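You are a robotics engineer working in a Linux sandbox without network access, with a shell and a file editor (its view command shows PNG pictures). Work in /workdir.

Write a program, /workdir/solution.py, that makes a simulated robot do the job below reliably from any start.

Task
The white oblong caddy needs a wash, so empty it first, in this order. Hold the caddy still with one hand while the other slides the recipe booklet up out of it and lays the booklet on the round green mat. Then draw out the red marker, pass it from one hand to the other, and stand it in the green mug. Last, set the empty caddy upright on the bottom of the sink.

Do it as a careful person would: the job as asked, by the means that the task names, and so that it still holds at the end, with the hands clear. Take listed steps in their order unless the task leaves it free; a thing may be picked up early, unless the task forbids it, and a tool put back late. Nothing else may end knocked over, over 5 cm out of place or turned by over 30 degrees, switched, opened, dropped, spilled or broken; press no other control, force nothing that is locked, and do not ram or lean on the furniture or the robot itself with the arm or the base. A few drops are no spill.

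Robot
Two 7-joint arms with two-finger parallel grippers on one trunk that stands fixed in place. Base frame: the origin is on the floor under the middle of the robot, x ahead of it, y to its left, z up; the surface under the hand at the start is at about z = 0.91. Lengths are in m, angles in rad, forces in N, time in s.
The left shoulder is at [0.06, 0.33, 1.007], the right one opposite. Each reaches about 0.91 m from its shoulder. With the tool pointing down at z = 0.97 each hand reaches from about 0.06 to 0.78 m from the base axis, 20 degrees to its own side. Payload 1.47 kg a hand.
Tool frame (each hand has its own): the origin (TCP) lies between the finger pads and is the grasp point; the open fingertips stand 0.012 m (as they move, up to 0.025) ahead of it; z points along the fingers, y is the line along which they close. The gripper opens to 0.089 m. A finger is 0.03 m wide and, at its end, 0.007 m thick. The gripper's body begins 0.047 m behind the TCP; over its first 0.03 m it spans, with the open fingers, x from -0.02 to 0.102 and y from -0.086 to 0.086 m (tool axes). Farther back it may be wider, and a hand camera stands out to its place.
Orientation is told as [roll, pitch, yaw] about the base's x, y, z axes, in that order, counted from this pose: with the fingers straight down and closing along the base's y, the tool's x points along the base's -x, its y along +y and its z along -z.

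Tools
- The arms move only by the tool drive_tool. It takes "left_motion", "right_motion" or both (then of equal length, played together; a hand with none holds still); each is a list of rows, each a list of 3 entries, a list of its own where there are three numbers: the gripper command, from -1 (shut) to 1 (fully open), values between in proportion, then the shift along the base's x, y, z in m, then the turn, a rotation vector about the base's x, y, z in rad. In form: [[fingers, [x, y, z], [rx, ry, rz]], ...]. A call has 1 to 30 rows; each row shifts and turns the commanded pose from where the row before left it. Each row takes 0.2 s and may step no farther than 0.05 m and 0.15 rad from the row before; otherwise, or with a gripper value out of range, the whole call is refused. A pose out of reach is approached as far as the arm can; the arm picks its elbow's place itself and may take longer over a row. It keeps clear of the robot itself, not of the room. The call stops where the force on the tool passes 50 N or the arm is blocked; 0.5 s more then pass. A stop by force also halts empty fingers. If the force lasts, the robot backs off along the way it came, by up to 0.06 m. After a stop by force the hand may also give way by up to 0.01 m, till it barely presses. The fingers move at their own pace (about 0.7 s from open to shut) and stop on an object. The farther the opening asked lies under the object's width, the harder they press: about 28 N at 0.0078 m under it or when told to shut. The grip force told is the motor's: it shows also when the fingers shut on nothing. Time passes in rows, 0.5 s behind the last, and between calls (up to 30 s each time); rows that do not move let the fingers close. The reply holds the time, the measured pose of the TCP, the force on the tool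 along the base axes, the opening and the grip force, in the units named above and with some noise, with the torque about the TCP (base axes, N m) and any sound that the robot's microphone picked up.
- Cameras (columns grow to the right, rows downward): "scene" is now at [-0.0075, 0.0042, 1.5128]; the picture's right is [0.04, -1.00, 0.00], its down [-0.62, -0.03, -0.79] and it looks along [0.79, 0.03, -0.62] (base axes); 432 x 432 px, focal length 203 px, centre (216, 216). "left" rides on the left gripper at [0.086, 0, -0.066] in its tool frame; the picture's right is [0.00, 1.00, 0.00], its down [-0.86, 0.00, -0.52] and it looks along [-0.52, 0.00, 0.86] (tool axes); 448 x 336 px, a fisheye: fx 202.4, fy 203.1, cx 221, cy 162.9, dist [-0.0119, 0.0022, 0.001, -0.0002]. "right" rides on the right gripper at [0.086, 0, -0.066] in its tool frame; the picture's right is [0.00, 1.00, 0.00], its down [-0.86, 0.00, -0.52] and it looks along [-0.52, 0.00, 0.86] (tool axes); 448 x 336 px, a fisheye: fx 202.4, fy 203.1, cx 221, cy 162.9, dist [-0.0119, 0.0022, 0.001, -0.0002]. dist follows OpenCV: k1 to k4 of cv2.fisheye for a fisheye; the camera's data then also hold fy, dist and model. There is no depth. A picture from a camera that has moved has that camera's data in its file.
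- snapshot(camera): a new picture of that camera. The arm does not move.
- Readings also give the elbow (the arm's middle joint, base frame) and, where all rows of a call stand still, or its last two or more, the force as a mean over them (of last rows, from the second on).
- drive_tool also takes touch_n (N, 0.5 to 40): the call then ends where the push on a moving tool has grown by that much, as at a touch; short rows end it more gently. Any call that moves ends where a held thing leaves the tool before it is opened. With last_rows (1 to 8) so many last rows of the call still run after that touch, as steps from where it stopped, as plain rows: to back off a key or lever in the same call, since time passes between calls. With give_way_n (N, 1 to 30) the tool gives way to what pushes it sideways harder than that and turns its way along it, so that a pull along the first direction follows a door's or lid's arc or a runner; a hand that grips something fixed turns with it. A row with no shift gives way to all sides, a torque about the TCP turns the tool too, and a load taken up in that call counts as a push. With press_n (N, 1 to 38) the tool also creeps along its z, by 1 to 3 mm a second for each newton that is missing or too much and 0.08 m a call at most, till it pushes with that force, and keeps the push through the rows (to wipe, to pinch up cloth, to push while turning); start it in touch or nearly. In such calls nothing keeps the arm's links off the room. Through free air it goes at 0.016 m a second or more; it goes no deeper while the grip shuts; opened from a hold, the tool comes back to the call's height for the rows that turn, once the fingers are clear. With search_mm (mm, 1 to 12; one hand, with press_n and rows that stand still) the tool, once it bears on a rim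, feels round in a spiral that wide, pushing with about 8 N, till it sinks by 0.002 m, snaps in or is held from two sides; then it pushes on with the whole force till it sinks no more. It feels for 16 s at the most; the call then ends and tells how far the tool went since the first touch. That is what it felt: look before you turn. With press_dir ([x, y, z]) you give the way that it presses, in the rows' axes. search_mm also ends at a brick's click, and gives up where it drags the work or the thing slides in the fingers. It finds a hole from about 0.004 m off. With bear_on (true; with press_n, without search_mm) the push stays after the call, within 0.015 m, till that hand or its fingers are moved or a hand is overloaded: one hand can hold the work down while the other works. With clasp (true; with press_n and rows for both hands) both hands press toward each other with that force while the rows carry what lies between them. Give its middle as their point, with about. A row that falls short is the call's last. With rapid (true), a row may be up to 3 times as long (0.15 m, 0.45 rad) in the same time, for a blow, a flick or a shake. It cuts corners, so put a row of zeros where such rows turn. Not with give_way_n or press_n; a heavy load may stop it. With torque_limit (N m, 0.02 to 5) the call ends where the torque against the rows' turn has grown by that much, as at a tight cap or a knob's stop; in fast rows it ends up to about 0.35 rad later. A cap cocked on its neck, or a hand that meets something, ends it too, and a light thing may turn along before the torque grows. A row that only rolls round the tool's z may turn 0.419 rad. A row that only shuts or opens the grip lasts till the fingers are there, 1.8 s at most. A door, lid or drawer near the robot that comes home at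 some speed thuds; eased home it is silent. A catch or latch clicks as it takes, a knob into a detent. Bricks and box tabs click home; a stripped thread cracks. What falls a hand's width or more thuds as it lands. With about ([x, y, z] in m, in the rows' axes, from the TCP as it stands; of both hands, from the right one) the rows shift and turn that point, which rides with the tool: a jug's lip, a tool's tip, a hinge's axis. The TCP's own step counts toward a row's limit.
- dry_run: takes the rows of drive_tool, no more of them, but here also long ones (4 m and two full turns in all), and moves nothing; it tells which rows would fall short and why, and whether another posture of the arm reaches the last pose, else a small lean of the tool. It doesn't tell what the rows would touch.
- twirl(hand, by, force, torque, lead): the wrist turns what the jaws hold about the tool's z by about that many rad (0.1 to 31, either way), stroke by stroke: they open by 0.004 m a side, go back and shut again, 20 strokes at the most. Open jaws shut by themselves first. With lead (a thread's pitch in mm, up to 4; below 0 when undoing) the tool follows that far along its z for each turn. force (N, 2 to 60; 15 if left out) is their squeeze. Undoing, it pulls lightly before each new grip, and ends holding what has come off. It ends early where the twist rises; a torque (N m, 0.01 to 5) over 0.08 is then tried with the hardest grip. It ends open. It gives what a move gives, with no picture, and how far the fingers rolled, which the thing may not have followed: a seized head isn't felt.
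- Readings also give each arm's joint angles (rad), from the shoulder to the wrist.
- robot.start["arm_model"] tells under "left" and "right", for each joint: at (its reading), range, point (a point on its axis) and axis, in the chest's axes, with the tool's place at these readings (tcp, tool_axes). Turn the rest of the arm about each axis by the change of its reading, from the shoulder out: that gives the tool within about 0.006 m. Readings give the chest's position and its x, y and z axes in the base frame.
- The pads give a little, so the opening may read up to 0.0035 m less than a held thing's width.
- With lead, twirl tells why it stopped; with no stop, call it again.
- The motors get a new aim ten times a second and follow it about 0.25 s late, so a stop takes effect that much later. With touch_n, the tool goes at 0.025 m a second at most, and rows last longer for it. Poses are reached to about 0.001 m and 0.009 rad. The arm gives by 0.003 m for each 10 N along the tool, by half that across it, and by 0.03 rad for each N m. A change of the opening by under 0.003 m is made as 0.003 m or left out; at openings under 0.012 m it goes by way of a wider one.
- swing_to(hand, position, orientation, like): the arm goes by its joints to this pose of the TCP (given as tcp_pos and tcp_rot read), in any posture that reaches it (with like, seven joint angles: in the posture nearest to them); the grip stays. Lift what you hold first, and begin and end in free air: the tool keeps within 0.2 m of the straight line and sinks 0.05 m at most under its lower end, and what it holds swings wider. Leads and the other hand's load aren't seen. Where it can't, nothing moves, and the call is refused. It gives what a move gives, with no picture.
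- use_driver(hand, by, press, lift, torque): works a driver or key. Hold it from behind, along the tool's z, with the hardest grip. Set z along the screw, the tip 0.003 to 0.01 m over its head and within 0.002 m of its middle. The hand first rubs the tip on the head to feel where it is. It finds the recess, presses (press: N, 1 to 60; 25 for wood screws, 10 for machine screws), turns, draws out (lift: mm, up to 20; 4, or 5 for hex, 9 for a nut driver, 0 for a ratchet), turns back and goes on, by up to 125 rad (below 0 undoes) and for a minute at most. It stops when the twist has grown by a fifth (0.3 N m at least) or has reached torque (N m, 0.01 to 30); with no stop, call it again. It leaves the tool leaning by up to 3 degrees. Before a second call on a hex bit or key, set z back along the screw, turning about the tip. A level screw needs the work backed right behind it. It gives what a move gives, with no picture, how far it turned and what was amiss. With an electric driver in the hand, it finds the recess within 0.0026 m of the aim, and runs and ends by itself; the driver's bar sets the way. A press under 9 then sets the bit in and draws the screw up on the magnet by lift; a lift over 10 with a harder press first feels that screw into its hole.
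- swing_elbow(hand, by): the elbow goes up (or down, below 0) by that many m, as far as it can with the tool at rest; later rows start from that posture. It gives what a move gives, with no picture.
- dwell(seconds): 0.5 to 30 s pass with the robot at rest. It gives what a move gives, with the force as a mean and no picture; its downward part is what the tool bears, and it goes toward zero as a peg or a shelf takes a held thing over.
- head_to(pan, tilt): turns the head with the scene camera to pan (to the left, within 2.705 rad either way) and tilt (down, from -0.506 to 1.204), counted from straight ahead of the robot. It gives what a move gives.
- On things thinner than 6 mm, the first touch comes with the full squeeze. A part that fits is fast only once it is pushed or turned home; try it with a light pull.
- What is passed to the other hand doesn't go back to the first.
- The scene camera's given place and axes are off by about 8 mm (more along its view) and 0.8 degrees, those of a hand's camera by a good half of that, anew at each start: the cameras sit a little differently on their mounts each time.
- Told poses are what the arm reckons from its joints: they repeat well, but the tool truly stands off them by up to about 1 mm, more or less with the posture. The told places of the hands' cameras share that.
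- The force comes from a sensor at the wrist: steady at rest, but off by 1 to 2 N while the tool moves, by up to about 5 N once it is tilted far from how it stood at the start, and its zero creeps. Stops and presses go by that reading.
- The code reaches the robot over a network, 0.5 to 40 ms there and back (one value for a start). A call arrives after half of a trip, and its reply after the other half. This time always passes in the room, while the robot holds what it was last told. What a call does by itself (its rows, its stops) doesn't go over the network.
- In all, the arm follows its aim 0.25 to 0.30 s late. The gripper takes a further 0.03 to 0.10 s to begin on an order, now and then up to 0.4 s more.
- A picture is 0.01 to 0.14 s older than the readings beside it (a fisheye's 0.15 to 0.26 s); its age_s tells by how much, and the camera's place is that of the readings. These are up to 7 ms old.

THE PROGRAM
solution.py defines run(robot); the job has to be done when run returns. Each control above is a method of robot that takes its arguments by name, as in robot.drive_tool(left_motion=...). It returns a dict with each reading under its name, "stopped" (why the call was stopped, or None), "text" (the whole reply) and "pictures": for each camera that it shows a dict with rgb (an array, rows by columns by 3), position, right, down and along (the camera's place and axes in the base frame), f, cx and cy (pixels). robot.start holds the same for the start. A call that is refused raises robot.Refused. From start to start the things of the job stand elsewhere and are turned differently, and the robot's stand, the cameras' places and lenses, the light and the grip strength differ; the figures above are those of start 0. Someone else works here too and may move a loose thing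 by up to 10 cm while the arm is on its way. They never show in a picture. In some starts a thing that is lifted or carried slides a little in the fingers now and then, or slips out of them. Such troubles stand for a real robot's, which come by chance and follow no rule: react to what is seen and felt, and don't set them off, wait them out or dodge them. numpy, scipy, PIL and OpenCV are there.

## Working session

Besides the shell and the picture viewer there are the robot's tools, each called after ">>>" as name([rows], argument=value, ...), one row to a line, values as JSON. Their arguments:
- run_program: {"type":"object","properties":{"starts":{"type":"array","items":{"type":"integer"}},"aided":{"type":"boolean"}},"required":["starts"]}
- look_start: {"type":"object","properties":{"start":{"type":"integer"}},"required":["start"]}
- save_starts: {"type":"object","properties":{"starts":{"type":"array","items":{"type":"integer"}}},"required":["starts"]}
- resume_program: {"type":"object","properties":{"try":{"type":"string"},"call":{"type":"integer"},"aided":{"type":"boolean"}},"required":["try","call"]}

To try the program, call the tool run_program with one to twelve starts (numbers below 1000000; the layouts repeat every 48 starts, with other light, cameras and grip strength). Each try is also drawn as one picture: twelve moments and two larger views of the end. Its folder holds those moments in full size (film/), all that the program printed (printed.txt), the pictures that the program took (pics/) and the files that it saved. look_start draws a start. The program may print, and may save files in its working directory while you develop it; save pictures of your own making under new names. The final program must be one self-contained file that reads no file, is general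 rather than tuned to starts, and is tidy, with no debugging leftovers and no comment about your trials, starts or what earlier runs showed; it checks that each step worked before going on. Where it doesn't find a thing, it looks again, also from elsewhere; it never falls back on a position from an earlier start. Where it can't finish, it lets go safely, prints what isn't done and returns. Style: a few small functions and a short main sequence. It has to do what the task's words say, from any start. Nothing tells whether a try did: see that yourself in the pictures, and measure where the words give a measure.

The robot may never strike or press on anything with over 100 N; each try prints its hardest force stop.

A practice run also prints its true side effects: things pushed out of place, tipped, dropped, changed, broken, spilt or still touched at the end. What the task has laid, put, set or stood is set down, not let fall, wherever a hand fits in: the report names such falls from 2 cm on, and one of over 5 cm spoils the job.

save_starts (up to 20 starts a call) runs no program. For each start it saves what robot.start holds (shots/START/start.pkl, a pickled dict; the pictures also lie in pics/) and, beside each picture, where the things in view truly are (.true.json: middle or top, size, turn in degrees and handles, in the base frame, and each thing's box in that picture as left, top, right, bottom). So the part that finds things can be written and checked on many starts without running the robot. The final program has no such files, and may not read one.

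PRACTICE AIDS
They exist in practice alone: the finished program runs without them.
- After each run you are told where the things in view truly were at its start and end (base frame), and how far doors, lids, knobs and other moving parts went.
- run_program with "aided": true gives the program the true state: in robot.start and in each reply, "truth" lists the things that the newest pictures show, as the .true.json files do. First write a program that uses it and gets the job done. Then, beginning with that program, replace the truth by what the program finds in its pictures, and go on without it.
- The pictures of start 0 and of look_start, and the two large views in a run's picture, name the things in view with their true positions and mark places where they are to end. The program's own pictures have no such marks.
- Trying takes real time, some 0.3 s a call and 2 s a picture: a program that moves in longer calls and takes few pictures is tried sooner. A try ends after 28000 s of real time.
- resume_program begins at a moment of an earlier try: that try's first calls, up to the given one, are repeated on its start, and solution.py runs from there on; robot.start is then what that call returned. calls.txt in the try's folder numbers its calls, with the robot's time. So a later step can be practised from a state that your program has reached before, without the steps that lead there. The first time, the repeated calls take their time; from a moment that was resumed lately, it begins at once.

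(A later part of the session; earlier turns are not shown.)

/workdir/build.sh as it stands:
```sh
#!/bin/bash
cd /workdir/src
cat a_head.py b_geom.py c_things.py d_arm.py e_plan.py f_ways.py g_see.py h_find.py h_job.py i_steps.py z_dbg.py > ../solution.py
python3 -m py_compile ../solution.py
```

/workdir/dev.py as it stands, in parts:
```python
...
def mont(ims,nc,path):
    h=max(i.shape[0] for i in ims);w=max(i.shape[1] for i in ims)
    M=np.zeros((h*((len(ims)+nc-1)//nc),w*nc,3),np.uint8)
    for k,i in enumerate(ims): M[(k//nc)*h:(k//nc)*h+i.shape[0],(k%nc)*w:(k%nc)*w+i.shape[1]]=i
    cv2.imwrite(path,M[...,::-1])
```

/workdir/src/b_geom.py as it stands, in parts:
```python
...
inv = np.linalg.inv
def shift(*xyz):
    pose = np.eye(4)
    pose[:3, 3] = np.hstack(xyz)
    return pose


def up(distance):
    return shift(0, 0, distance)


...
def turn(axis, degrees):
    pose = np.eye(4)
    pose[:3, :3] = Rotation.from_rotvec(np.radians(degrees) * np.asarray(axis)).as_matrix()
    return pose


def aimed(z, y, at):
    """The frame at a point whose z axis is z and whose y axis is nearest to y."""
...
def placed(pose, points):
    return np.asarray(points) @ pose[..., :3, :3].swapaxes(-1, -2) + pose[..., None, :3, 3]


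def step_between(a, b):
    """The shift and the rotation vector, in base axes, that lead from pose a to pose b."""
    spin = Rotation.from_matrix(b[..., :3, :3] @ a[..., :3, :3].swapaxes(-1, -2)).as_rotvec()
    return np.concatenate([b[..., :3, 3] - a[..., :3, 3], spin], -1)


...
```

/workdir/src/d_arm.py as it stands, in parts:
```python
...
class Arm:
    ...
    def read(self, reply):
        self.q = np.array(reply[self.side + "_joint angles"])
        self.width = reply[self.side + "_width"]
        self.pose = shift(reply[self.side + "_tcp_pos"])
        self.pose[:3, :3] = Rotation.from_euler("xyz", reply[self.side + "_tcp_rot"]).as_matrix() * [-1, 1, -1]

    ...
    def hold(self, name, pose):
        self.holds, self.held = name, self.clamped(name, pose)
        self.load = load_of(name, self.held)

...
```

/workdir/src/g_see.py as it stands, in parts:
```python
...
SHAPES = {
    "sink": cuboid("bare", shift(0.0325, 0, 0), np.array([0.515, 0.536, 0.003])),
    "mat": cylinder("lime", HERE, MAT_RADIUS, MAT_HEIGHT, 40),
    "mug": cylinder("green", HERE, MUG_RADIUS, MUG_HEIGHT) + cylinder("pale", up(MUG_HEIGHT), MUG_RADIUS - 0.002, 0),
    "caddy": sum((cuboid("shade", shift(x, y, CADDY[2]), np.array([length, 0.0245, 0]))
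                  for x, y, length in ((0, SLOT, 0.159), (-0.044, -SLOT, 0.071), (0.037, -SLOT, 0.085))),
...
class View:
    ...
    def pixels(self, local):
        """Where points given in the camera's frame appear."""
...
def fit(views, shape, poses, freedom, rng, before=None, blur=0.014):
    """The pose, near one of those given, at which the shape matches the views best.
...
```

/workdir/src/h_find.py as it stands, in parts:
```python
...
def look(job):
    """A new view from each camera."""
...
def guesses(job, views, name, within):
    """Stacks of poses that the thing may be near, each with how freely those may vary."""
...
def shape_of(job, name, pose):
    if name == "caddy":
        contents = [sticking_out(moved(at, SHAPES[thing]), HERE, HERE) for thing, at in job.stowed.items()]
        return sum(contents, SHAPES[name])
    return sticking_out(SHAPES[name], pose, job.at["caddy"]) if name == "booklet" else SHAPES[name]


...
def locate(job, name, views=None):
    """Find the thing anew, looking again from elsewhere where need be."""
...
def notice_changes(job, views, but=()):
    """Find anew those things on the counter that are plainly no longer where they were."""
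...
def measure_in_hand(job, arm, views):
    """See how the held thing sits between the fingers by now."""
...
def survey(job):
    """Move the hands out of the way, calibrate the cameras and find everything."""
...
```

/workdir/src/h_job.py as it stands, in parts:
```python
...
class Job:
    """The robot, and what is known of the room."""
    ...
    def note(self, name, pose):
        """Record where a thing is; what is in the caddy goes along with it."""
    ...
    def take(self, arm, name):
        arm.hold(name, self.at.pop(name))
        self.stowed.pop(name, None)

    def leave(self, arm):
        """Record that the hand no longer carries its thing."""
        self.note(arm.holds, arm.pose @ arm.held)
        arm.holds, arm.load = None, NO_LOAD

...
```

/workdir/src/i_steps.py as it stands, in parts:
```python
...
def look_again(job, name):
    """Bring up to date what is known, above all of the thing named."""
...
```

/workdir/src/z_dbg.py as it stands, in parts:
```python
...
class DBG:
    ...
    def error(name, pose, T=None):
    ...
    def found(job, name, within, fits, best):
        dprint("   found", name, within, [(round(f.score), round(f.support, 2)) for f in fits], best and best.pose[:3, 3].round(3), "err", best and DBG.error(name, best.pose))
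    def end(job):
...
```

```bash
cd /workdir && cat > data.py <<'E'
import glob,pickle,numpy as np,solution as S,sys,time
from dev import *
S.DBG.console=True
def load(run):
    d=pickle.load(open(glob.glob('runs/'+run)[0]+'/log.pkl','rb')); return d['start'],d['log']
def draw(v,shape,pose,col=(255,0,255),im=None):
    im=v.picture['rgb'].copy() if im is None else im
    loc=S.inv(v.pose)@pose;eye=S.inv(loc)[:3,3]
    for c,P in shape:
        f=[P[:,k]@eye>(P[:,0]*P[:,k]).sum(1) for k in (2,3)]
        for a,b in v.pixels(S.placed(loc,P[f[0]!=f[1],:2])): cv2.line(im,tuple(np.int32(np.clip(a,-3e3,3e3)*16)),tuple(np.int32(np.clip(b,-3e3,3e3)*16)),col,1,cv2.LINE_AA,4)
    return im
class Stub:
    class Refused(Exception): pass
    def __init__(s,start): s.start=start
    def snapshot(s,camera): return dict(pictures={camera:s.e['pics'][camera]},truth=list(s.e['fresh'].values()))
    def head_to(s,**k): pass
S.park=lambda *a:None
S.look_from_elsewhere=lambda *a:print('   ELSEWHERE')
def goto(job,e,full=False):
    job.robot.e=e
    for a in job.arms:
        d=e['arms'][a.side];a.q,a.pose,a.width=d['q'],d['pose'],max(d['width'],0.001)
        if full: a.holds,a.held,a.load=d['holds'],d['held'],d['load']
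    if full: job.at,job.stowed,job.mounts,job.tints=dict(e['at']),dict(e['stowed']),dict(e['mounts']),dict(e['tints'])
def newjob(st):
    job=S.Job(Stub(st));S.DBG.job=job;S.DBG.truth={};S.DBG.log=[];S.DBG.t0=0;return job
E
cat > r1.py <<'E'
from data import *
for run in sys.argv[1:]:
    st,L=load('009_start'+run);job=newjob(st);print('=====',run)
    goto(job,L[0]);t=time.time();S.survey(job);print('survey',time.time()-t)
    for i,e in enumerate(L[1:],1):
        goto(job,e);tag=e['tag'];print('--',i,tag);t=time.time()
        try:
            if tag=='booklet out': job.at['booklet']=job.right.pose@e['arms']['right']['held'];job.take(job.right,'booklet')
            if tag=='booklet touch': S.notice_changes(job,S.look(job))
            if tag=='booklet laid': job.right.holds=None;job.right.load=S.NO_LOAD;job.note('booklet',S.aimed(job.right.pose[:3,2]*[1,1,0],S.Z,job.at['mat'][:3,3]+0.009*S.Z))
            if tag=='marker out':
                if job.left.width>0.01: job.at['marker']=job.left.pose@e['arms']['left']['held'];job.take(job.left,'marker')
                else: S.look_again(job,'marker')
            if tag=='marker passed' and job.left.holds: job.left.holds=None;job.at['marker']=job.right.pose@e['arms']['right']['held'];job.take(job.right,'marker')
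            if tag=='marker in':
                S.notice_changes(job,S.look(job))
                if job.right.holds: job.leave(job.right)
            if tag=='caddy set': job.at['caddy']=e['at']['caddy'];job.stowed={};S.locate(job,'caddy')
            if tag=='locate marker' and 'booklet' not in job.stowed and not job.left.holds: S.locate(job,'booklet')
            if tag.startswith('locate'):
                if tag=='locate caddy' and L[i-1]['tag']=='marker stood': S.locate(job,'marker')
                S.look_again(job,tag.split()[1])
        except S.Trouble as x: print('TROUBLE',x)
        print('   t',round(time.time()-t,1))
E
python3 r1.py 5 2 2>&1 | grep -v '^   look' | cut -c1-200
```

```text
===== 5
   # mount [2.7 1.1 0.5 0.  0.  0. ]
   # mount [-2.1  1.2 -0.5  0.   0.   0. ]
   found sink 2 [(263, np.float64(0.34))] [0.596 0.423 0.91 ] err [-6. -2.]
   found caddy 2 [(515, np.float64(0.4))] [ 0.399 -0.028  0.91 ] err [ 2. -2.  0. -0.]
   found mat 2 [(281, np.float64(0.67))] [ 0.4   -0.253  0.91 ] err [-2. -3.]
   found mug 2 [(117, np.float64(0.4))] [ 0.626 -0.037  0.91 ] err [2. 1.]
   # mount [20.8 -6.5 -1.9 -1.7 -7.5 -0.8]
survey 7.627411365509033
-- 1 locate caddy
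   # check mat 643 0.98
   # check mug 640 0.25
   found caddy 0.14 [(1029, np.float64(0.48)), (1028, np.float64(0.48))] [ 0.396 -0.027  0.91 ] err [-1. -1.  0. -0.]
   t 3.3
-- 2 locate booklet
   # check mat 629 0.88
   # check mug 702 0.21
   # check caddy 3682 0.46
   found booklet 0.14 [(311, np.float64(0.75)), (127, np.float64(0.32)), (302, np.float64(0.49)), (302, np.float64(0.75))] [ 0.411 -0.003  1.018] err [ 0. -0.  1. -1.]
   t 2.1
-- 3 booklet out
   t 0.0
-- 4 locate mat
   # check mug 587 0.54
   # check caddy 2698 0.43
   found mat 0.14 [(494, np.float64(0.69)), (494, np.float64(0.69))] [ 0.402 -0.251  0.91 ] err [ 0. -1.]
   t 1.1
-- 5 booklet touch
   # check mat 932 0.5
   # check mug 596 0.56
   # check caddy 2841 0.43
   t 0.4
-- 6 booklet low
   t 0.0
-- 7 booklet laid
   t 0.0
-- 8 locate marker
   found booklet 0.14 [(34, np.float64(0.3)), (761, np.float64(1.04)), (586, np.float64(0.83)), (738, np.float64(1.02))] [ 0.397 -0.242  0.922] err [ 0. -2.  3. -1.]
   # check mat 753 0.52
   # check mug 573 0.53
   # check caddy 1768 0.44
   found marker 0.14 [(190, np.float64(0.99)), (212, np.float64(0.98))] [ 0.421 -0.096  1.033] err [ 0. -1.  1.  1.]
   t 3.7
-- 9 marker out
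   # check mat 711 0.51
   # check mug 625 0.51
   # check caddy 1060 0.29
   found marker 0.14 [(267, np.float64(1.75)), (-29, np.float64(0.13))] [ 0.455 -0.148  1.115] err [-1. -3.  2.  1.]
   t 1.6
-- 10 locate marker
   found booklet 0.14 [(126, np.float64(0.45)), (365, np.float64(0.94)), (185, np.float64(0.56)), (367, np.float64(0.95))] [ 0.395 -0.244  0.923] err [-2. -4.  4. -1.]
   # check mat 385 0.44
   # check mug 421 0.43
   # check caddy 1540 0.27
   found marker 0.14 [(1170, np.float64(1.87)), (1173, np.float64(1.88))] [ 0.455 -0.145  1.115] err [-2. -0.  2.  1.]
   t 3.5
-- 11 marker both
   t 0.0
-- 12 marker passed
   t 0.0
-- 13 locate mug
   # check mat 194 0.41
   # check caddy 1340 0.23
   found mug 0.14 [(196, np.float64(0.46)), (197, np.float64(0.46))] [ 0.625 -0.04   0.91 ] err [ 1. -2.]
   t 1.3
-- 14 marker in
   # check mat 162 0.41
   # check mug 777 0.68
   # check caddy 1018 0.26
   t 0.2
-- 15 marker stood
   t 0.0
-- 16 locate caddy
   found marker 0.14 [(600, np.float64(1.62)), (600, np.float64(1.61))] [ 0.455 -0.145  1.116] err [-1.  0.  3.  4.]
   # check mat 541 0.38
   # check mug 336 0.56
   found caddy 0.14 [(1003, np.float64(0.53)), (1003, np.float64(0.53))] [ 0.396 -0.027  0.91 ] err [-2. -1.  0. -0.]
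   t 4.0
-- 17 over sink
   t 0.0
-- 18 caddy set
   MOVED white recipe caddy [0.398, -0.026, 0.957] -58.0 -> [0.557, 0.344, 0.787] 0.0
   found caddy 0.14 [(59, np.float64(0.16)), (43, np.float64(0.14))] [0.557 0.341 0.74 ] err [ 0. -3.  0. -0.]
   found caddy 2 [(76, np.float64(0.22)), (59, np.float64(0.16)), (43, np.float64(0.14))] [ 0.389 -0.269  0.91 ] err [-168. -613.  170.  -58.]
   t 5.9
-- 19 end
   t 0.0
===== 2
   # mount [-3.2  6.1  8.1  0.   0.   0. ]
   # mount [-5.5 -1.3  1.4  0.   0.   0. ]
   found sink 2 [(351, np.float64(0.43))] [0.648 0.375 0.91 ] err [-4. -0.]
   found caddy 2 [(459, np.float64(0.38))] [ 0.425 -0.106  0.91 ] err [ 3.  1.  0. -0.]
   found mat 2 [(250, np.float64(0.71))] [ 0.422 -0.303  0.91 ] err [-2. -3.]
   found mug 2 [(104, np.float64(0.47))] [ 0.843 -0.025  0.91 ] err [ 7. -0.]
   # mount [ 25.7  -0.6  -6.4   9.8 -11.8   9.5]
survey 5.871476650238037
-- 1 locate caddy
   # check mat 587 0.77
   # check mug 224 0.55
   found caddy 0.14 [(836, np.float64(0.45)), (836, np.float64(0.45))] [ 0.421 -0.109  0.91 ] err [-1. -2.  0. -0.]
   t 3.5
-- 2 locate booklet
   # check mat 631 0.5
   # check mug 129 0.67
   # check caddy 3742 0.44
   found booklet 0.14 [(396, np.float64(0.76)), (183, np.float64(0.39)), (302, np.float64(0.45)), (394, np.float64(0.76))] [ 0.447 -0.1    1.019] err [-1.  2.  2.  1.]
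   t 2.2
-- 3 booklet out
   t 0.0
-- 4 locate mat
   # check mug 90 0.59
   # check caddy 2512 0.41
   found mat 0.14 [(501, np.float64(0.77)), (501, np.float64(0.77))] [ 0.425 -0.301  0.91 ] err [ 1. -1.]
   t 1.0
-- 5 booklet touch
   # check mat 846 0.72
   # check mug 90 0.58
   # check caddy 2356 0.42
   t 0.4
-- 6 booklet low
   t 0.0
-- 7 booklet laid
   t 0.0
-- 8 locate marker
   found booklet 0.14 [(34, np.float64(0.27)), (437, np.float64(0.72)), (367, np.float64(0.63)), (332, np.float64(0.59))] [ 0.41  -0.313  0.918] err [ 4. -1. -1. -1.]
   # check mat 661 0.39
   # check mug 221 0.52
   # check caddy 2112 0.42
   found marker 0.14 [(210, np.float64(0.89)), (289, np.float64(0.85))] [ 0.39  -0.172  1.031] err [-0. -0. -1.  2.]
   t 3.4
-- 9 marker out
   t 0.0
-- 10 locate marker
   found marker 0 [(1558, np.float64(2.02))] [0.394 0.011 1.164] err [-6. 11. -5.  8.]
   # check mat 319 0.28
   # check mug 288 0.54
   # check caddy 1226 0.31
   t 0.7
-- 11 marker both
   t 0.0
-- 12 marker passed
   t 0.0
-- 13 locate mug
   found marker 0 [(652, np.float64(1.67))] [ 0.796 -0.047  1.167] err [ 6.  4. -3.  1.]
   # check mat 157 0.24
   # check caddy 696 0.29
   found mug 0.14 [(221, np.float64(0.46)), (222, np.float64(0.46))] [ 0.836 -0.027  0.91 ] err [-0. -2.]
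   t 1.8
-- 14 marker in
   # check mat 122 0.12
   found mat 0.14 [(0, np.float64(0.1)), (0, np.float64(0.1))] [ 0.425 -0.301  0.91 ] err None
   found mat 2 [(0, np.float64(0.1)), (0, np.float64(0.1))] [ 0.425 -0.301  0.91 ] err None
   # check mug 824 0.71
   # check caddy 596 0.29
   t 1.8
-- 15 marker stood
   t 0.0
-- 16 locate caddy
   found marker 0.14 [(84, np.float64(1.67)), (59, np.float64(0.98))] [0.919 0.025 0.927] err None
   # check mat 635 0.39
   # check mug 180 0.44
   found caddy 0.14 [(520, np.float64(0.34)), (514, np.float64(0.34))] [ 0.42  -0.108  0.91 ] err [-2. -1.  0.  0.]
   t 3.1
-- 17 over sink
   t 0.0
-- 18 caddy set
   MOVED white recipe caddy [0.422, -0.107, 0.957] -106.0 -> [0.607, 0.294, 0.787] -75.0
   found caddy 0.14 [(35, np.float64(0.13)), (34, np.float64(0.13))] [0.606 0.293 0.74 ] err [-1. -1.  0.  1.]
   found caddy 2 [(37, np.float64(0.18)), (35, np.float64(0.13)), (35, np.float64(0.13))] [ 0.399 -0.3    0.91 ] err [-208. -594.  170.  -70.]
   ELSEWHERE
   found caddy 0.14 [(35, np.float64(0.13)), (34, np.float64(0.13))] [0.606 0.292 0.74 ] err [-1. -2.  0.  1.]
   found caddy 2 [(37, np.float64(0.18)), (35, np.float64(0.13)), (36, np.float64(0.13))] [ 0.399 -0.3    0.91 ] err [-208. -594.  170.  -70.]
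   ELSEWHERE
   found caddy 0.14 [(35, np.float64(0.13)), (35, np.float64(0.13))] [0.606 0.292 0.74 ] err [-1. -2.  0.  1.]
   found caddy 2 [(37, np.float64(0.18)), (34, np.float64(0.13)), (35, np.float64(0.13))] [ 0.399 -0.301  0.91 ] err [-208. -595.  170.  -70.]
   ELSEWHERE
   found caddy 0.14 [(34, np.float64(0.13)), (35, np.float64(0.13))] [0.606 0.293 0.74 ] err [-1. -1.  0.  1.]
   found caddy 2 [(37, np.float64(0.18)), (35, np.float64(0.13)), (35, np.float64(0.13))] [ 0.399 -0.3    0.91 ] err [-208. -594.  170.  -70.]
TROUBLE the caddy is not to be seen
   t 27.4
-- 19 end
   t 0.0
```

```bash
cd /workdir && sed -i 's/\[(round(f.score), round(f.support, 2)) for f in fits\]/" ".join(f"{f.score:.0f}:{f.support:.2f}" for f in fits)/' src/z_dbg.py && ./build.sh && cat > r2.py <<'E'
from data import *
ims=[]
for run in sys.argv[1:]:
    st,L=load('009_start'+run);job=newjob(st);goto(job,L[0]);S.DBG.console=False;S.survey(job);S.DBG.console=True
    for i,e in enumerate(L):
        if e['tag']=='locate marker' and e['arms']['left']['width']<0.02 or e['tag']=='locate mug':
            goto(job,e);a=job.left if e['tag']=='locate marker' else job.right
            a.hold('marker',a.pose@e['arms'][a.side]['held']);p0=a.pose@a.held
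            V=S.look(job);print(run,i,a.side,a.width,'before',S.DBG.error('marker',p0));S.measure_in_hand(job,a,V)
            T=S.DBG.fresh
            if 'marker cap' in T and 'red marker' in T:
                cap,body=np.array(T["marker cap"]["centre"]),np.array(T["red marker"]["centre"]);ax=(body-cap)/np.linalg.norm(body-cap)
                tp=S.aimed(ax,a.pose[:3,1],cap-0.0245*ax);h=S.inv(a.pose)@tp;print('   true held',h[:3,3],h[:3,2],'est',a.held[:3,3],a.held[:3,2])
                for v in V[1:]: ims.append(draw(v,S.SHAPES['marker'],a.pose@a.held,(0,255,255),draw(v,S.SHAPES['marker'],tp,(0,255,0))))
mont(ims[:12],4,'v/a.png')
E
python3 r2.py 2 3 4 2>&1 | grep -v '^   look' | cut -c1-200
```

```text
2 10 left 0.0148 before [0. 1. 2. 1.]
   found marker 0 1543:2.01 [0.399 0.002 1.163] err [-1.  3. -6.  2.]
   true held [-0.0041 -0.0003  0.0122] [0.8258 0.0062 0.5639] est [0.0022 0.     0.0132] [0.805  0.     0.5932]
2 13 right 0.0144 before [1. 1. 2. 1.]
   found marker 0 636:1.54 [ 0.796 -0.047  1.172] err [6. 4. 3. 4.]
   true held [-0.0379 -0.0004 -0.0145] [0.839 0.009 0.544] est [-0.0445  0.     -0.0102] [0.8766 0.     0.4813]
3 10 left 0.0148 before [1. 2. 2. 1.]
   found marker 0 1418:2.05 [ 0.48  -0.038  1.167] err [ 1. 14. -2.  8.]
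   true held [-0.0045 -0.0005  0.0107] [0.5907 0.004  0.8069] est [0.0076 0.     0.004 ] [0.4691 0.     0.8832]
3 13 right 0.0148 before [0. 2. 2. 2.]
   found marker 0 789:1.45 [ 0.531 -0.206  1.166] err [ 0. -2. -4.  4.]
   true held [-0.0353  0.0005 -0.0127] [ 0.8391 -0.0137  0.5438] est [-0.0311  0.     -0.012 ] [0.8766 0.     0.4813]
4 10 left 0.0148 before [-0.  1.  2.  1.]
   found marker 0 772:1.89 [ 0.48  -0.051  1.172] err [-0.  0.  4.  1.]
   true held [ 0.0039 -0.0003  0.0131] [-0.828   0.0145  0.5605] est [0.006  0.     0.0101] [-0.8241  0.      0.5665]
4 13 right 0.0144 before [-1.  1.  1.  1.]
   found marker 0 663:1.50 [ 0.565 -0.088  1.183] err [ -1. -16.   1.   5.]
   true held [-0.035  -0.0009 -0.0251] [0.7029 0.0183 0.7111] est [-0.0231  0.     -0.0358] [0.6349 0.     0.7726]
```

View /workdir/v/a.png

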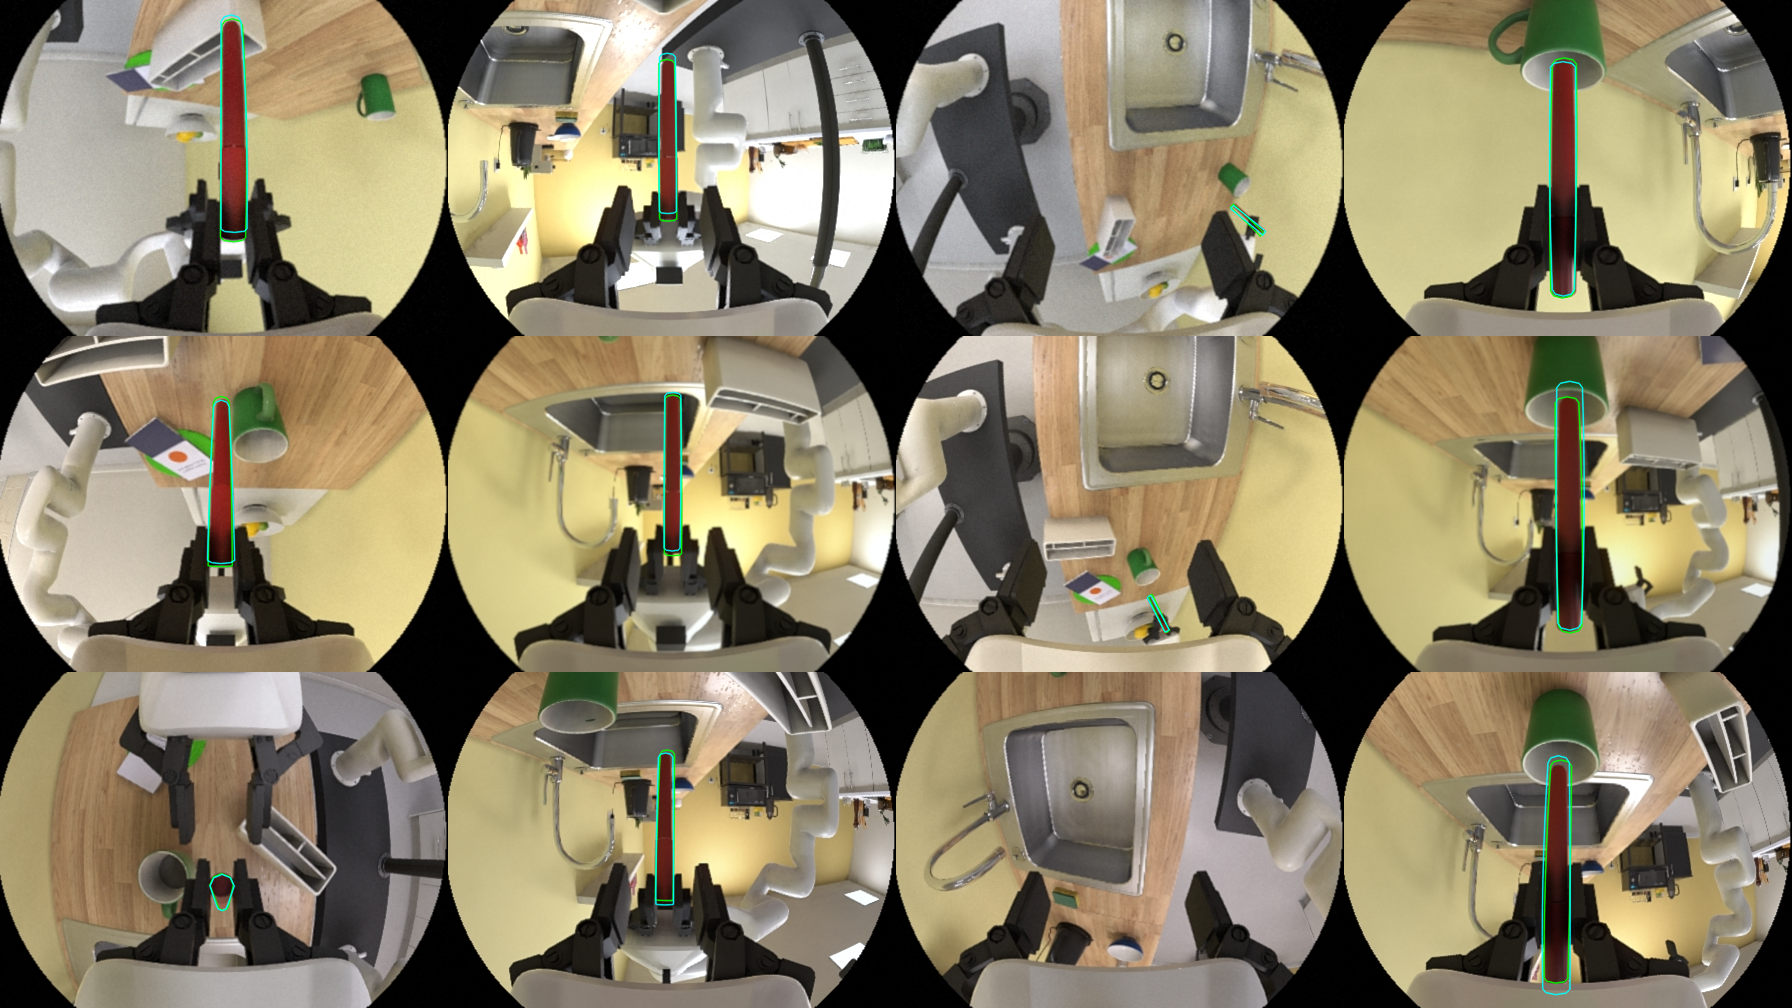

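```bash
cd /workdir && cat > r3.py <<'E'
from data import *
for run in sys.argv[1:]:
    st,L=load('009_start'+run);print('==',run)
    for i,e in enumerate(L):
        T=e['fresh']
        for h in ('left','right'):
            a=e['arms'][h]
            if a['held'] is None or not len(a['load']): continue
            if len(a['load'])==9 and 'marker cap' in T and 'red marker' in T:
                cap,body=np.array(T["marker cap"]["centre"]),np.array(T["red marker"]["centre"]);ax=(body-cap)/np.linalg.norm(body-cap)
                tp=S.aimed(ax,a['pose'][:3,1],cap-0.0245*ax);d=S.step_between(a['pose']@a['held'],tp)
                if np.linalg.norm(d[:3])>0.004 or np.linalg.norm(np.cross(ax,(a['pose']@a['held'])[:3,2]))>0.05: print(i,e['tag'],h,'marker d',(d[:3]*1000).round(),'axis',ax.round(2),(a['pose']@a['held'])[:3,2].round(2),'t',e['t'])
            for n,k,c in ((28,'recipe booklet',0),(20,'white recipe caddy',0.047)):
                if len(a['load'])==n and k in T:
                    p=a['pose']@a['held']@S.up(c);d=T[k]['centre']-p[:3,3]
                    if np.linalg.norm(d)>0.004: print(i,e['tag'],h,k,(d*1000).round(),'own',(d@p[:3,:3]*1000).round(),T[k]['tilt'],np.degrees(np.arccos(abs(p[2,2]))).round(),'t',e['t'])
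E
python3 r3.py 2 3 4 6 7 12 17 21 26 30
```

```text
== 2
== 3
== 4
== 6
4 locate mat right recipe booklet [-2.  9. -7.] own [-8. -0. -7.] 45 46.0 t 48.7
5 booklet touch right recipe booklet [-2.  9. -6.] own [-9.  0. -7.] 46 46.0 t 52.0
9 marker out left marker d [ 0. -1. -1.] axis [ 0.29 -0.39 -0.88] [ 0.3  -0.43 -0.85] t 81.4
17 over sink left white recipe caddy [ 0. -0. -5.] own [-0.  0. -5.] 1 0.0 t 155.4
== 7
== 12
== 17
13 marker both left marker d [-1. -3. -1.] axis [ 0.03 -0.3  -0.95] [ 0.   -0.34 -0.94] t 145.9
== 21
4 locate mat right recipe booklet [-4.  0. -4.] own [ 1. -0. -6.] 43 43.0 t 48.2
5 booklet touch right recipe booklet [-5. -1. -4.] own [ 2. -1. -6.] 45 44.0 t 52.4
17 over sink left white recipe caddy [ 0.  0. -5.] own [ 0. -0. -5.] 0 0.0 t 152.2
== 26
10 locate marker left marker d [-0. -0. -1.] axis [ 0.    0.05 -1.  ] [-0.  0. -1.] t 107.8
12 marker passed right marker d [-0. -0. -1.] axis [ 0.    0.05 -1.  ] [-0. -0. -1.] t 116.3
== 30
3 booklet out right recipe booklet [ -6.   5. -20.] own [ -6.  -1. -20.] 15 15.0 t 38.3
4 locate mat right recipe booklet [  1.  17. -11.] own [ -5.  -1. -20.] 52 51.0 t 45.3
5 booklet touch right recipe booklet [  2.  19. -10.] own [ -6.   1. -21.] 53 52.0 t 48.7
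```

```bash
cd /workdir && cat > r4.py <<'E'
from data import *
S.DBG.console=False
def tp(T,name):
    if name=='caddy': c=T['white recipe caddy']; return S.shift(c['centre'][:2],round(c['centre'][2]-0.047,2))@S.turn(S.Z,c['yaw'])
    if name=='mat': return S.shift(T['green trivet_goal']['top'][:2],0.91)
    if 'mug_goal' in T: return S.shift(T['mug_goal']['top'][:2],0.91)
    m=T['mug'];a=np.radians(m['yaw']);return S.shift(np.array(m['centre'][:2])-0.018*np.array([np.cos(a),np.sin(a)]),0.91)
for run in sys.argv[1:]:
    st,L=load('009_start'+run);job=newjob(st);goto(job,L[0]);S.survey(job)
    for i,e in enumerate(L):
        if e['tag']=='booklet out': job.stowed.pop('booklet')
        if e['tag']=='marker out': job.stowed.pop('marker')
        if e['tag'] not in('survey','locate caddy','locate mat','locate mug','end'):continue
        goto(job,e);V=S.look(job);out=f"{run:3}{i:3} {e['tag']:13}"
        for name in ('caddy','mat','mug'):
            t=tp(e['truth'],name);job.at[name]=t;sh=S.shape_of(job,name,t);saved=job.stowed
            if name=='caddy':job.stowed={}
            G=S.guesses(job,V,name,2);job.stowed=saved
            f=S.fit(V,sh,t[None],G[0][1],job.rng);out+=f" | {name} {f.score:5.0f}:{f.support:.2f} false"
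            for P,fr in G:
                P=P.reshape(-1,4,4);P=P[np.linalg.norm(P[:,:3,3]-t[:3,3],axis=1)>0.13]
                if len(P): f=S.fit(V,sh,P,fr,job.rng);out+=f" {f.score:4.0f}:{f.support:.2f}"
        print(out,flush=True)
E
(python3 r4.py 2 3 4 5 6 7 > f0.txt 2>&1 &  python3 r4.py 9 12 17 21 26 30 > f1.txt 2>&1; wait); cat f0.txt f1.txt
```

```text
2    0 survey        | caddy   581:0.45 false  -38:0.10  -17:0.10 | mat   351:0.93 false  -39:0.08 | mug   117:0.51 false  -15:0.14
2    1 locate caddy  | caddy   820:0.45 false  414:0.44   17:0.21 | mat   361:0.76 false  -32:0.09 | mug    73:0.53 false   56:0.35
2    4 locate mat    | caddy   737:0.42 false  103:0.20   24:0.31 | mat   483:0.77 false  -31:0.00 | mug    14:0.50 false   71:0.51
2   13 locate mug    | caddy   102:0.30 false  -19:0.14  -16:0.09 | mat    -0:0.27 false  -30:0.00 | mug   212:0.46 false  -23:0.15
2   16 locate caddy  | caddy   488:0.34 false    5:0.19   17:0.20 | mat   165:0.42 false  -25:0.13 | mug    34:0.43 false   64:0.20
2   19 end           | caddy   -40:0.08 false   40:0.17  -30:0.07 | mat   152:0.47 false  -12:0.15 | mug   127:0.49 false    1:0.17
3    0 survey        | caddy   604:0.43 false   -5:0.15  -25:0.10 | mat   391:0.96 false  -54:0.00 | mug   164:0.46 false  -30:0.12
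3    1 locate caddy  | caddy   494:0.36 false  656:0.42   -3:0.12 | mat   454:1.01 false  -38:0.00 | mug   177:0.55 false   41:0.21
3    4 locate mat    | caddy   385:0.42 false  218:0.27   22:0.25 | mat   429:0.84 false  -30:0.00 | mug    38:0.48 false  -17:0.14
3   13 locate mug    | caddy   194:0.27 false    1:0.15  -22:0.10 | mat    73:0.47 false  -30:0.00 | mug   256:0.49 false    4:0.17
3   16 locate caddy  | caddy   439:0.33 false   58:0.19    8:0.15 | mat   176:0.47 false  -31:0.11 | mug    85:0.38 false   -1:0.18
3   19 end           | caddy    45:0.17 false   59:0.19  -32:0.07 | mat   152:0.44 false  -25:0.12 | mug   112:0.36 false    1:0.17
4    0 survey        | caddy   694:0.49 false  -11:0.13  -32:0.09 | mat   324:0.95 false  -42:0.09 | mug   164:0.47 false  -29:0.12
4    1 locate caddy  | caddy   664:0.44 false  -34:0.11   13:0.20 | mat   225:0.68 false  -57:0.00 | mug   208:0.54 false   -1:0.16
4    4 locate mat    | caddy   287:0.42 false   -6:0.14   22:0.21 | mat   420:0.77 false  -45:0.00 | mug   254:0.61 false  -28:0.12
4   13 locate mug    | caddy   140:0.29 false   21:0.27   -2:0.12 | mat    10:0.41 false  -20:0.17 | mug   159:0.42 false   -4:0.17
4   16 locate caddy  | caddy   398:0.32 false  106:0.26   49:0.25 | mat   104:0.50 false  -23:0.13 | mug   115:0.40 false   -8:0.17
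4   19 end           | caddy    31:0.15 false  144:0.29   11:0.14 | mat   139:0.52 false  -11:0.15 | mug   143:0.42 false   -4:0.17
5    0 survey        | caddy   662:0.48 false  -35:0.11  -20:0.10 | mat   419:0.91 false  -56:0.00 | mug   136:0.44 false  -37:0.11
5    1 locate caddy  | caddy  1004:0.47 false  -47:0.11   31:0.36 | mat   537:0.97 false  -48:0.00 | mug    48:0.23 false    6:0.15
5    4 locate mat    | caddy   832:0.44 false   15:0.20   11:0.15 | mat   472:0.69 false  -36:0.00 | mug   204:0.51 false   56:0.19
5   13 locate mug    | caddy   124:0.23 false  -50:0.09  -34:0.08 | mat    32:0.42 false  -20:0.18 | mug   173:0.46 false   -7:0.22
5   16 locate caddy  | caddy   382:0.32 false   36:0.16   -1:0.12 | mat   116:0.37 false  -26:0.12 | mug   136:0.59 false  -18:0.13
5   19 end           | caddy    -8:0.11 false   51:0.18   -9:0.11 | mat   156:0.45 false  -28:0.12 | mug   170:0.49 false  -18:0.14
6    0 survey        | caddy   482:0.46 false  -13:0.14  -33:0.09 | mat   370:1.04 false  -53:-0.00 | mug    53:0.38 false  -37:0.10
6    1 locate caddy  | caddy   650:0.41 false  -62:0.10   42:0.34 | mat   336:0.80 false  -63:0.03 | mug   167:0.48 false  -17:0.15
6    4 locate mat    | caddy   554:0.35 false   10:0.17   19:0.18 | mat   524:0.81 false  -44:0.00 | mug   276:0.54 false   32:0.17
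6   13 locate mug    | caddy   117:0.33 false   25:0.25   -8:0.10 | mat    22:0.36 false  -19:0.19 | mug   239:0.49 false    5:0.22
6   16 locate caddy  | caddy   521:0.36 false  186:0.30   14:0.16 | mat   168:0.48 false  -18:0.15 | mug   123:0.51 false   21:0.17
6   19 end           | caddy     6:0.13 false   87:0.24  -29:0.08 | mat   101:0.50 false  -18:0.15 | mug    71:0.44 false    8:0.20
7    0 survey        | caddy   274:0.38 false  -20:0.14  -17:0.11 | mat   234:0.83 false  -35:0.09 | mug   101:0.46 false  -41:0.09
7    1 locate caddy  | caddy   619:0.44 false   28:0.15    7:0.15 | mat   262:0.75 false  -17:0.14 | mug   205:0.69 false   -8:0.15
7    2 locate caddy  | caddy   347:0.45 false    5:0.29   -5:0.12 | mat   200:0.98 false  -28:0.12 | mug    78:0.53 false    0:0.22
7    3 locate caddy  | caddy   692:0.41 false   36:0.35   48:0.25 | mat   349:0.97 false  -18:0.14 | mug   177:0.61 false   28:0.23
7    6 locate mat    | caddy   662:0.43 false   48:0.24    1:0.14 | mat   596:0.97 false  -38:0.09 | mug   182:0.57 false   14:0.17
7   15 locate mug    | caddy   104:0.30 false    3:0.18  -13:0.09 | mat    21:0.33 false  -31:0.10 | mug   195:0.44 false  -18:0.15
7   18 locate caddy  | caddy   567:0.37 false   71:0.27    7:0.13 | mat    78:0.47 false  -17:0.16 | mug    69:0.47 false   26:0.17
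7   21 end           | caddy    -1:0.12 false   70:0.27  -18:0.08 | mat    77:0.47 false  -18:0.16 | mug    80:0.49 false  -10:0.16
9    0 survey        | caddy   397:0.39 false    6:0.15  -33:0.09 | mat   460:1.00 false  -53:0.00 | mug    75:0.44 false  -40:0.09
9    1 locate caddy  | caddy   742:0.42 false   -6:0.14    7:0.16 | mat   436:0.87 false  -48:0.00 | mug    10:0.21 false  -18:0.13
9    2 locate caddy  | caddy   366:0.40 false   10:0.18  -20:0.09 | mat   354:1.03 false  -43:0.04 | mug    71:0.65 false  -26:0.12
9    3 locate caddy  | caddy   786:0.43 false  -26:0.12   16:0.25 | mat   481:0.89 false  -52:0.05 | mug   174:0.56 false  -15:0.13
9    6 locate mat    | caddy   718:0.43 false    9:0.21   14:0.22 | mat   445:0.69 false  -40:0.00 | mug   195:0.56 false   57:0.27
9   15 locate mug    | caddy   121:0.31 false   38:0.40  -40:0.06 | mat    24:0.44 false  -18:0.16 | mug   215:0.42 false  -15:0.15
9   18 locate caddy  | caddy   449:0.33 false  -44:0.11    2:0.13 | mat   188:0.47 false  -18:0.14 | mug    39:0.50 false   18:0.16
9   21 end           | caddy   243:0.31 false   58:0.18  -41:0.05 | mat   131:0.39 false  -20:0.13 | mug    69:0.48 false   -1:0.16
12   0 survey        | caddy   240:0.39 false  -17:0.13  -41:0.09 | mat   400:1.03 false  -47:0.06 | mug   109:0.45 false  -29:0.12
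12   1 locate caddy  | caddy   590:0.47 false   83:0.21   28:0.25 | mat   227:0.94 false  -34:0.00 | mug   254:0.58 false  -17:0.13
12   4 locate mat    | caddy   254:0.38 false    3:0.18  -39:0.05 | mat   470:0.88 false  -41:0.05 | mug    63:0.46 false  -20:0.13
12   8 locate caddy  | caddy   577:0.57 false   27:0.21   31:0.19 | mat    97:0.43 false  -39:0.09 | mug   173:0.49 false   41:0.22
12   9 locate caddy  | caddy   453:0.46 false   10:0.15  -11:0.11 | mat   158:0.48 false  -15:0.15 | mug   136:0.52 false    9:0.18
12  15 locate mug    | caddy   103:0.47 false   12:0.23  -22:0.10 | mat    25:0.46 false  -27:0.12 | mug   117:0.35 false    0:0.27
12  18 locate caddy  | caddy   483:0.34 false  130:0.23    5:0.13 | mat   204:0.51 false  -25:0.13 | mug    64:0.40 false   -8:0.14
12  21 end           | caddy    25:0.15 false  161:0.29  -30:0.06 | mat   146:0.49 false  -17:0.14 | mug    66:0.41 false   -1:0.17
17   0 survey        | caddy   388:0.44 false  -25:0.12  -23:0.10 | mat   223:0.84 false  -33:0.10 | mug   104:0.49 false  -21:0.14
17   1 locate caddy  | caddy   635:0.43 false   36:0.19    5:0.13 | mat   263:0.74 false  -38:0.09 | mug   197:0.67 false   -2:0.20
17   2 locate caddy  | caddy   387:0.36 false  -13:0.17  -10:0.11 | mat   252:0.99 false  -23:0.14 | mug   137:0.60 false   22:0.26
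17   3 locate caddy  | caddy   537:0.36 false  -26:0.12   26:0.40 | mat   357:1.07 false  -21:0.14 | mug   182:0.63 false   13:0.21
17   6 locate mat    | caddy   553:0.40 false    2:0.16   11:0.18 | mat   508:0.90 false  -40:0.00 | mug   107:0.37 false   27:0.25
17  15 locate mug    | caddy   167:0.38 false   28:0.21  -16:0.05 | mat    35:0.40 false  -11:0.19 | mug   227:0.49 false   -2:0.20
17  18 locate caddy  | caddy   463:0.40 false   90:0.24   13:0.18 | mat   108:0.47 false  -19:0.14 | mug   152:0.56 false    4:0.17
17  21 end           | caddy     4:0.13 false   93:0.25  -12:0.10 | mat    94:0.48 false   -8:0.16 | mug    91:0.49 false   29:0.31
21   0 survey        | caddy   657:0.46 false   -5:0.14  -11:0.11 | mat   413:0.97 false  -60:0.04 | mug   192:0.55 false   -5:0.15
21   1 locate caddy  | caddy   621:0.47 false  -19:0.13   -2:0.12 | mat   551:0.95 false  -46:0.00 | mug   117:0.37 false  -42:0.09
21   4 locate mat    | caddy   407:0.62 false   49:0.22   15:0.21 | mat   493:0.75 false  -41:0.00 | mug    32:0.29 false  -31:0.00
21  13 locate mug    | caddy   156:0.31 false  -18:0.13  -25:0.09 | mat   101:0.78 false  -16:0.24 | mug   271:0.48 false    3:0.25
21  16 locate caddy  | caddy   666:0.44 false   48:0.16    7:0.14 | mat   443:0.70 false   -5:0.16 | mug   139:0.58 false   41:0.18
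21  19 end           | caddy   -14:0.11 false   -1:0.15  -44:0.06 | mat   239:0.71 false  -16:0.15 | mug   111:0.46 false   -4:0.17
26   0 survey        | caddy   236:0.32 false  -21:0.13  -26:0.10 | mat   458:1.02 false  -49:0.00 | mug   225:0.55 false  -43:0.10
26   1 locate caddy  | caddy   312:0.34 false   54:0.18    3:0.13 | mat   357:1.05 false  -54:-0.00 | mug   315:0.60 false   62:0.23
26   4 locate mat    | caddy   214:0.40 false   67:0.29    2:0.13 | mat   405:0.88 false  -42:0.00 | mug   181:0.51 false   -6:0.21
26  13 locate mug    | caddy    83:0.20 false   29:0.20    6:0.13 | mat    52:0.39 false  -30:0.00 | mug   243:0.47 false  -13:0.16
26  16 locate caddy  | caddy   423:0.33 false   -2:0.14  -48:0.08 | mat   124:0.36 false  -40:0.10 | mug   150:0.34 false   -6:0.14
26  19 end           | caddy   -14:0.11 false   62:0.19  -40:0.06 | mat   154:0.45 false  -17:0.14 | mug   118:0.36 false  -13:0.15
30   0 survey        | caddy   365:0.39 false  -13:0.14   -8:0.11 | mat   349:1.04 false  -47:0.05 | mug    91:0.46 false  -34:0.11
30   1 locate caddy  | caddy   440:0.41 false   82:0.22    3:0.13 | mat   399:1.01 false  -10:0.16 | mug   171:0.51 false   65:0.22
30   4 locate mat    | caddy   249:0.40 false  -25:0.12   -0:0.13 | mat   567:0.99 false  -43:0.00 | mug    98:0.36 false  -26:0.14
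30  13 locate mug    | caddy   136:0.29 false   15:0.16  -23:0.10 | mat    27:0.55 false  -21:0.18 | mug   204:0.46 false   -4:0.27
30  16 locate caddy  | caddy   516:0.37 false  161:0.31  -16:0.09 | mat   188:0.57 false  -16:0.16 | mug    48:0.41 false   -5:0.16
30  19 end           | caddy     4:0.13 false  100:0.26  -25:0.06 | mat   165:0.61 false  -16:0.16 | mug    74:0.44 false    8:0.20
```

```bash
cd /workdir && cat > r5.py <<'E'
exec(open('r4.py').read().split('for run in')[0])
ims=[]
for a in sys.argv[1:]:
    run,i,name=a.split(':');i=int(i)
    st,L=load('009_start'+run);job=newjob(st);goto(job,L[0]);S.survey(job)
    for e in L[:i+1]:
        if e['tag']=='booklet out': job.stowed.pop('booklet')
        if e['tag']=='marker out': job.stowed.pop('marker')
    goto(job,e);V=S.look(job);t=tp(e['truth'],name);job.at[name]=t;sh=S.shape_of(job,name,t)
    P,fr=S.guesses(job,V,name,2)[0];P=P.reshape(-1,4,4);P=P[np.linalg.norm(P[:,:3,3]-t[:3,3],axis=1)>0.13]
    f=S.fit(V,sh,P,fr,job.rng);print(f.score,f.support,f.pose[:3,3]-t[:3,3])
    for v in V: ims.append(np.ascontiguousarray(draw(v,sh,f.pose,(255,0,255),draw(v,sh,t,(0,0,255)))[:336]))
    ims.append(np.uint8(255*np.dstack([V[2].maps[k] for k in ('lime','green','pale')])))
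mont(ims,4,'v/a.png')
E
python3 r5.py 3:1:caddy 2:1:caddy 2:4:mug
```

```text
640.0234174527566 0.4176918426430125 [ 0.2097 -0.0962  0.    ]
368.6034779870522 0.38753727838765845 [-0.0048  0.2059  0.    ]
68.12293563706619 0.4990633953149291 [-0.371   0.0478  0.    ]
```

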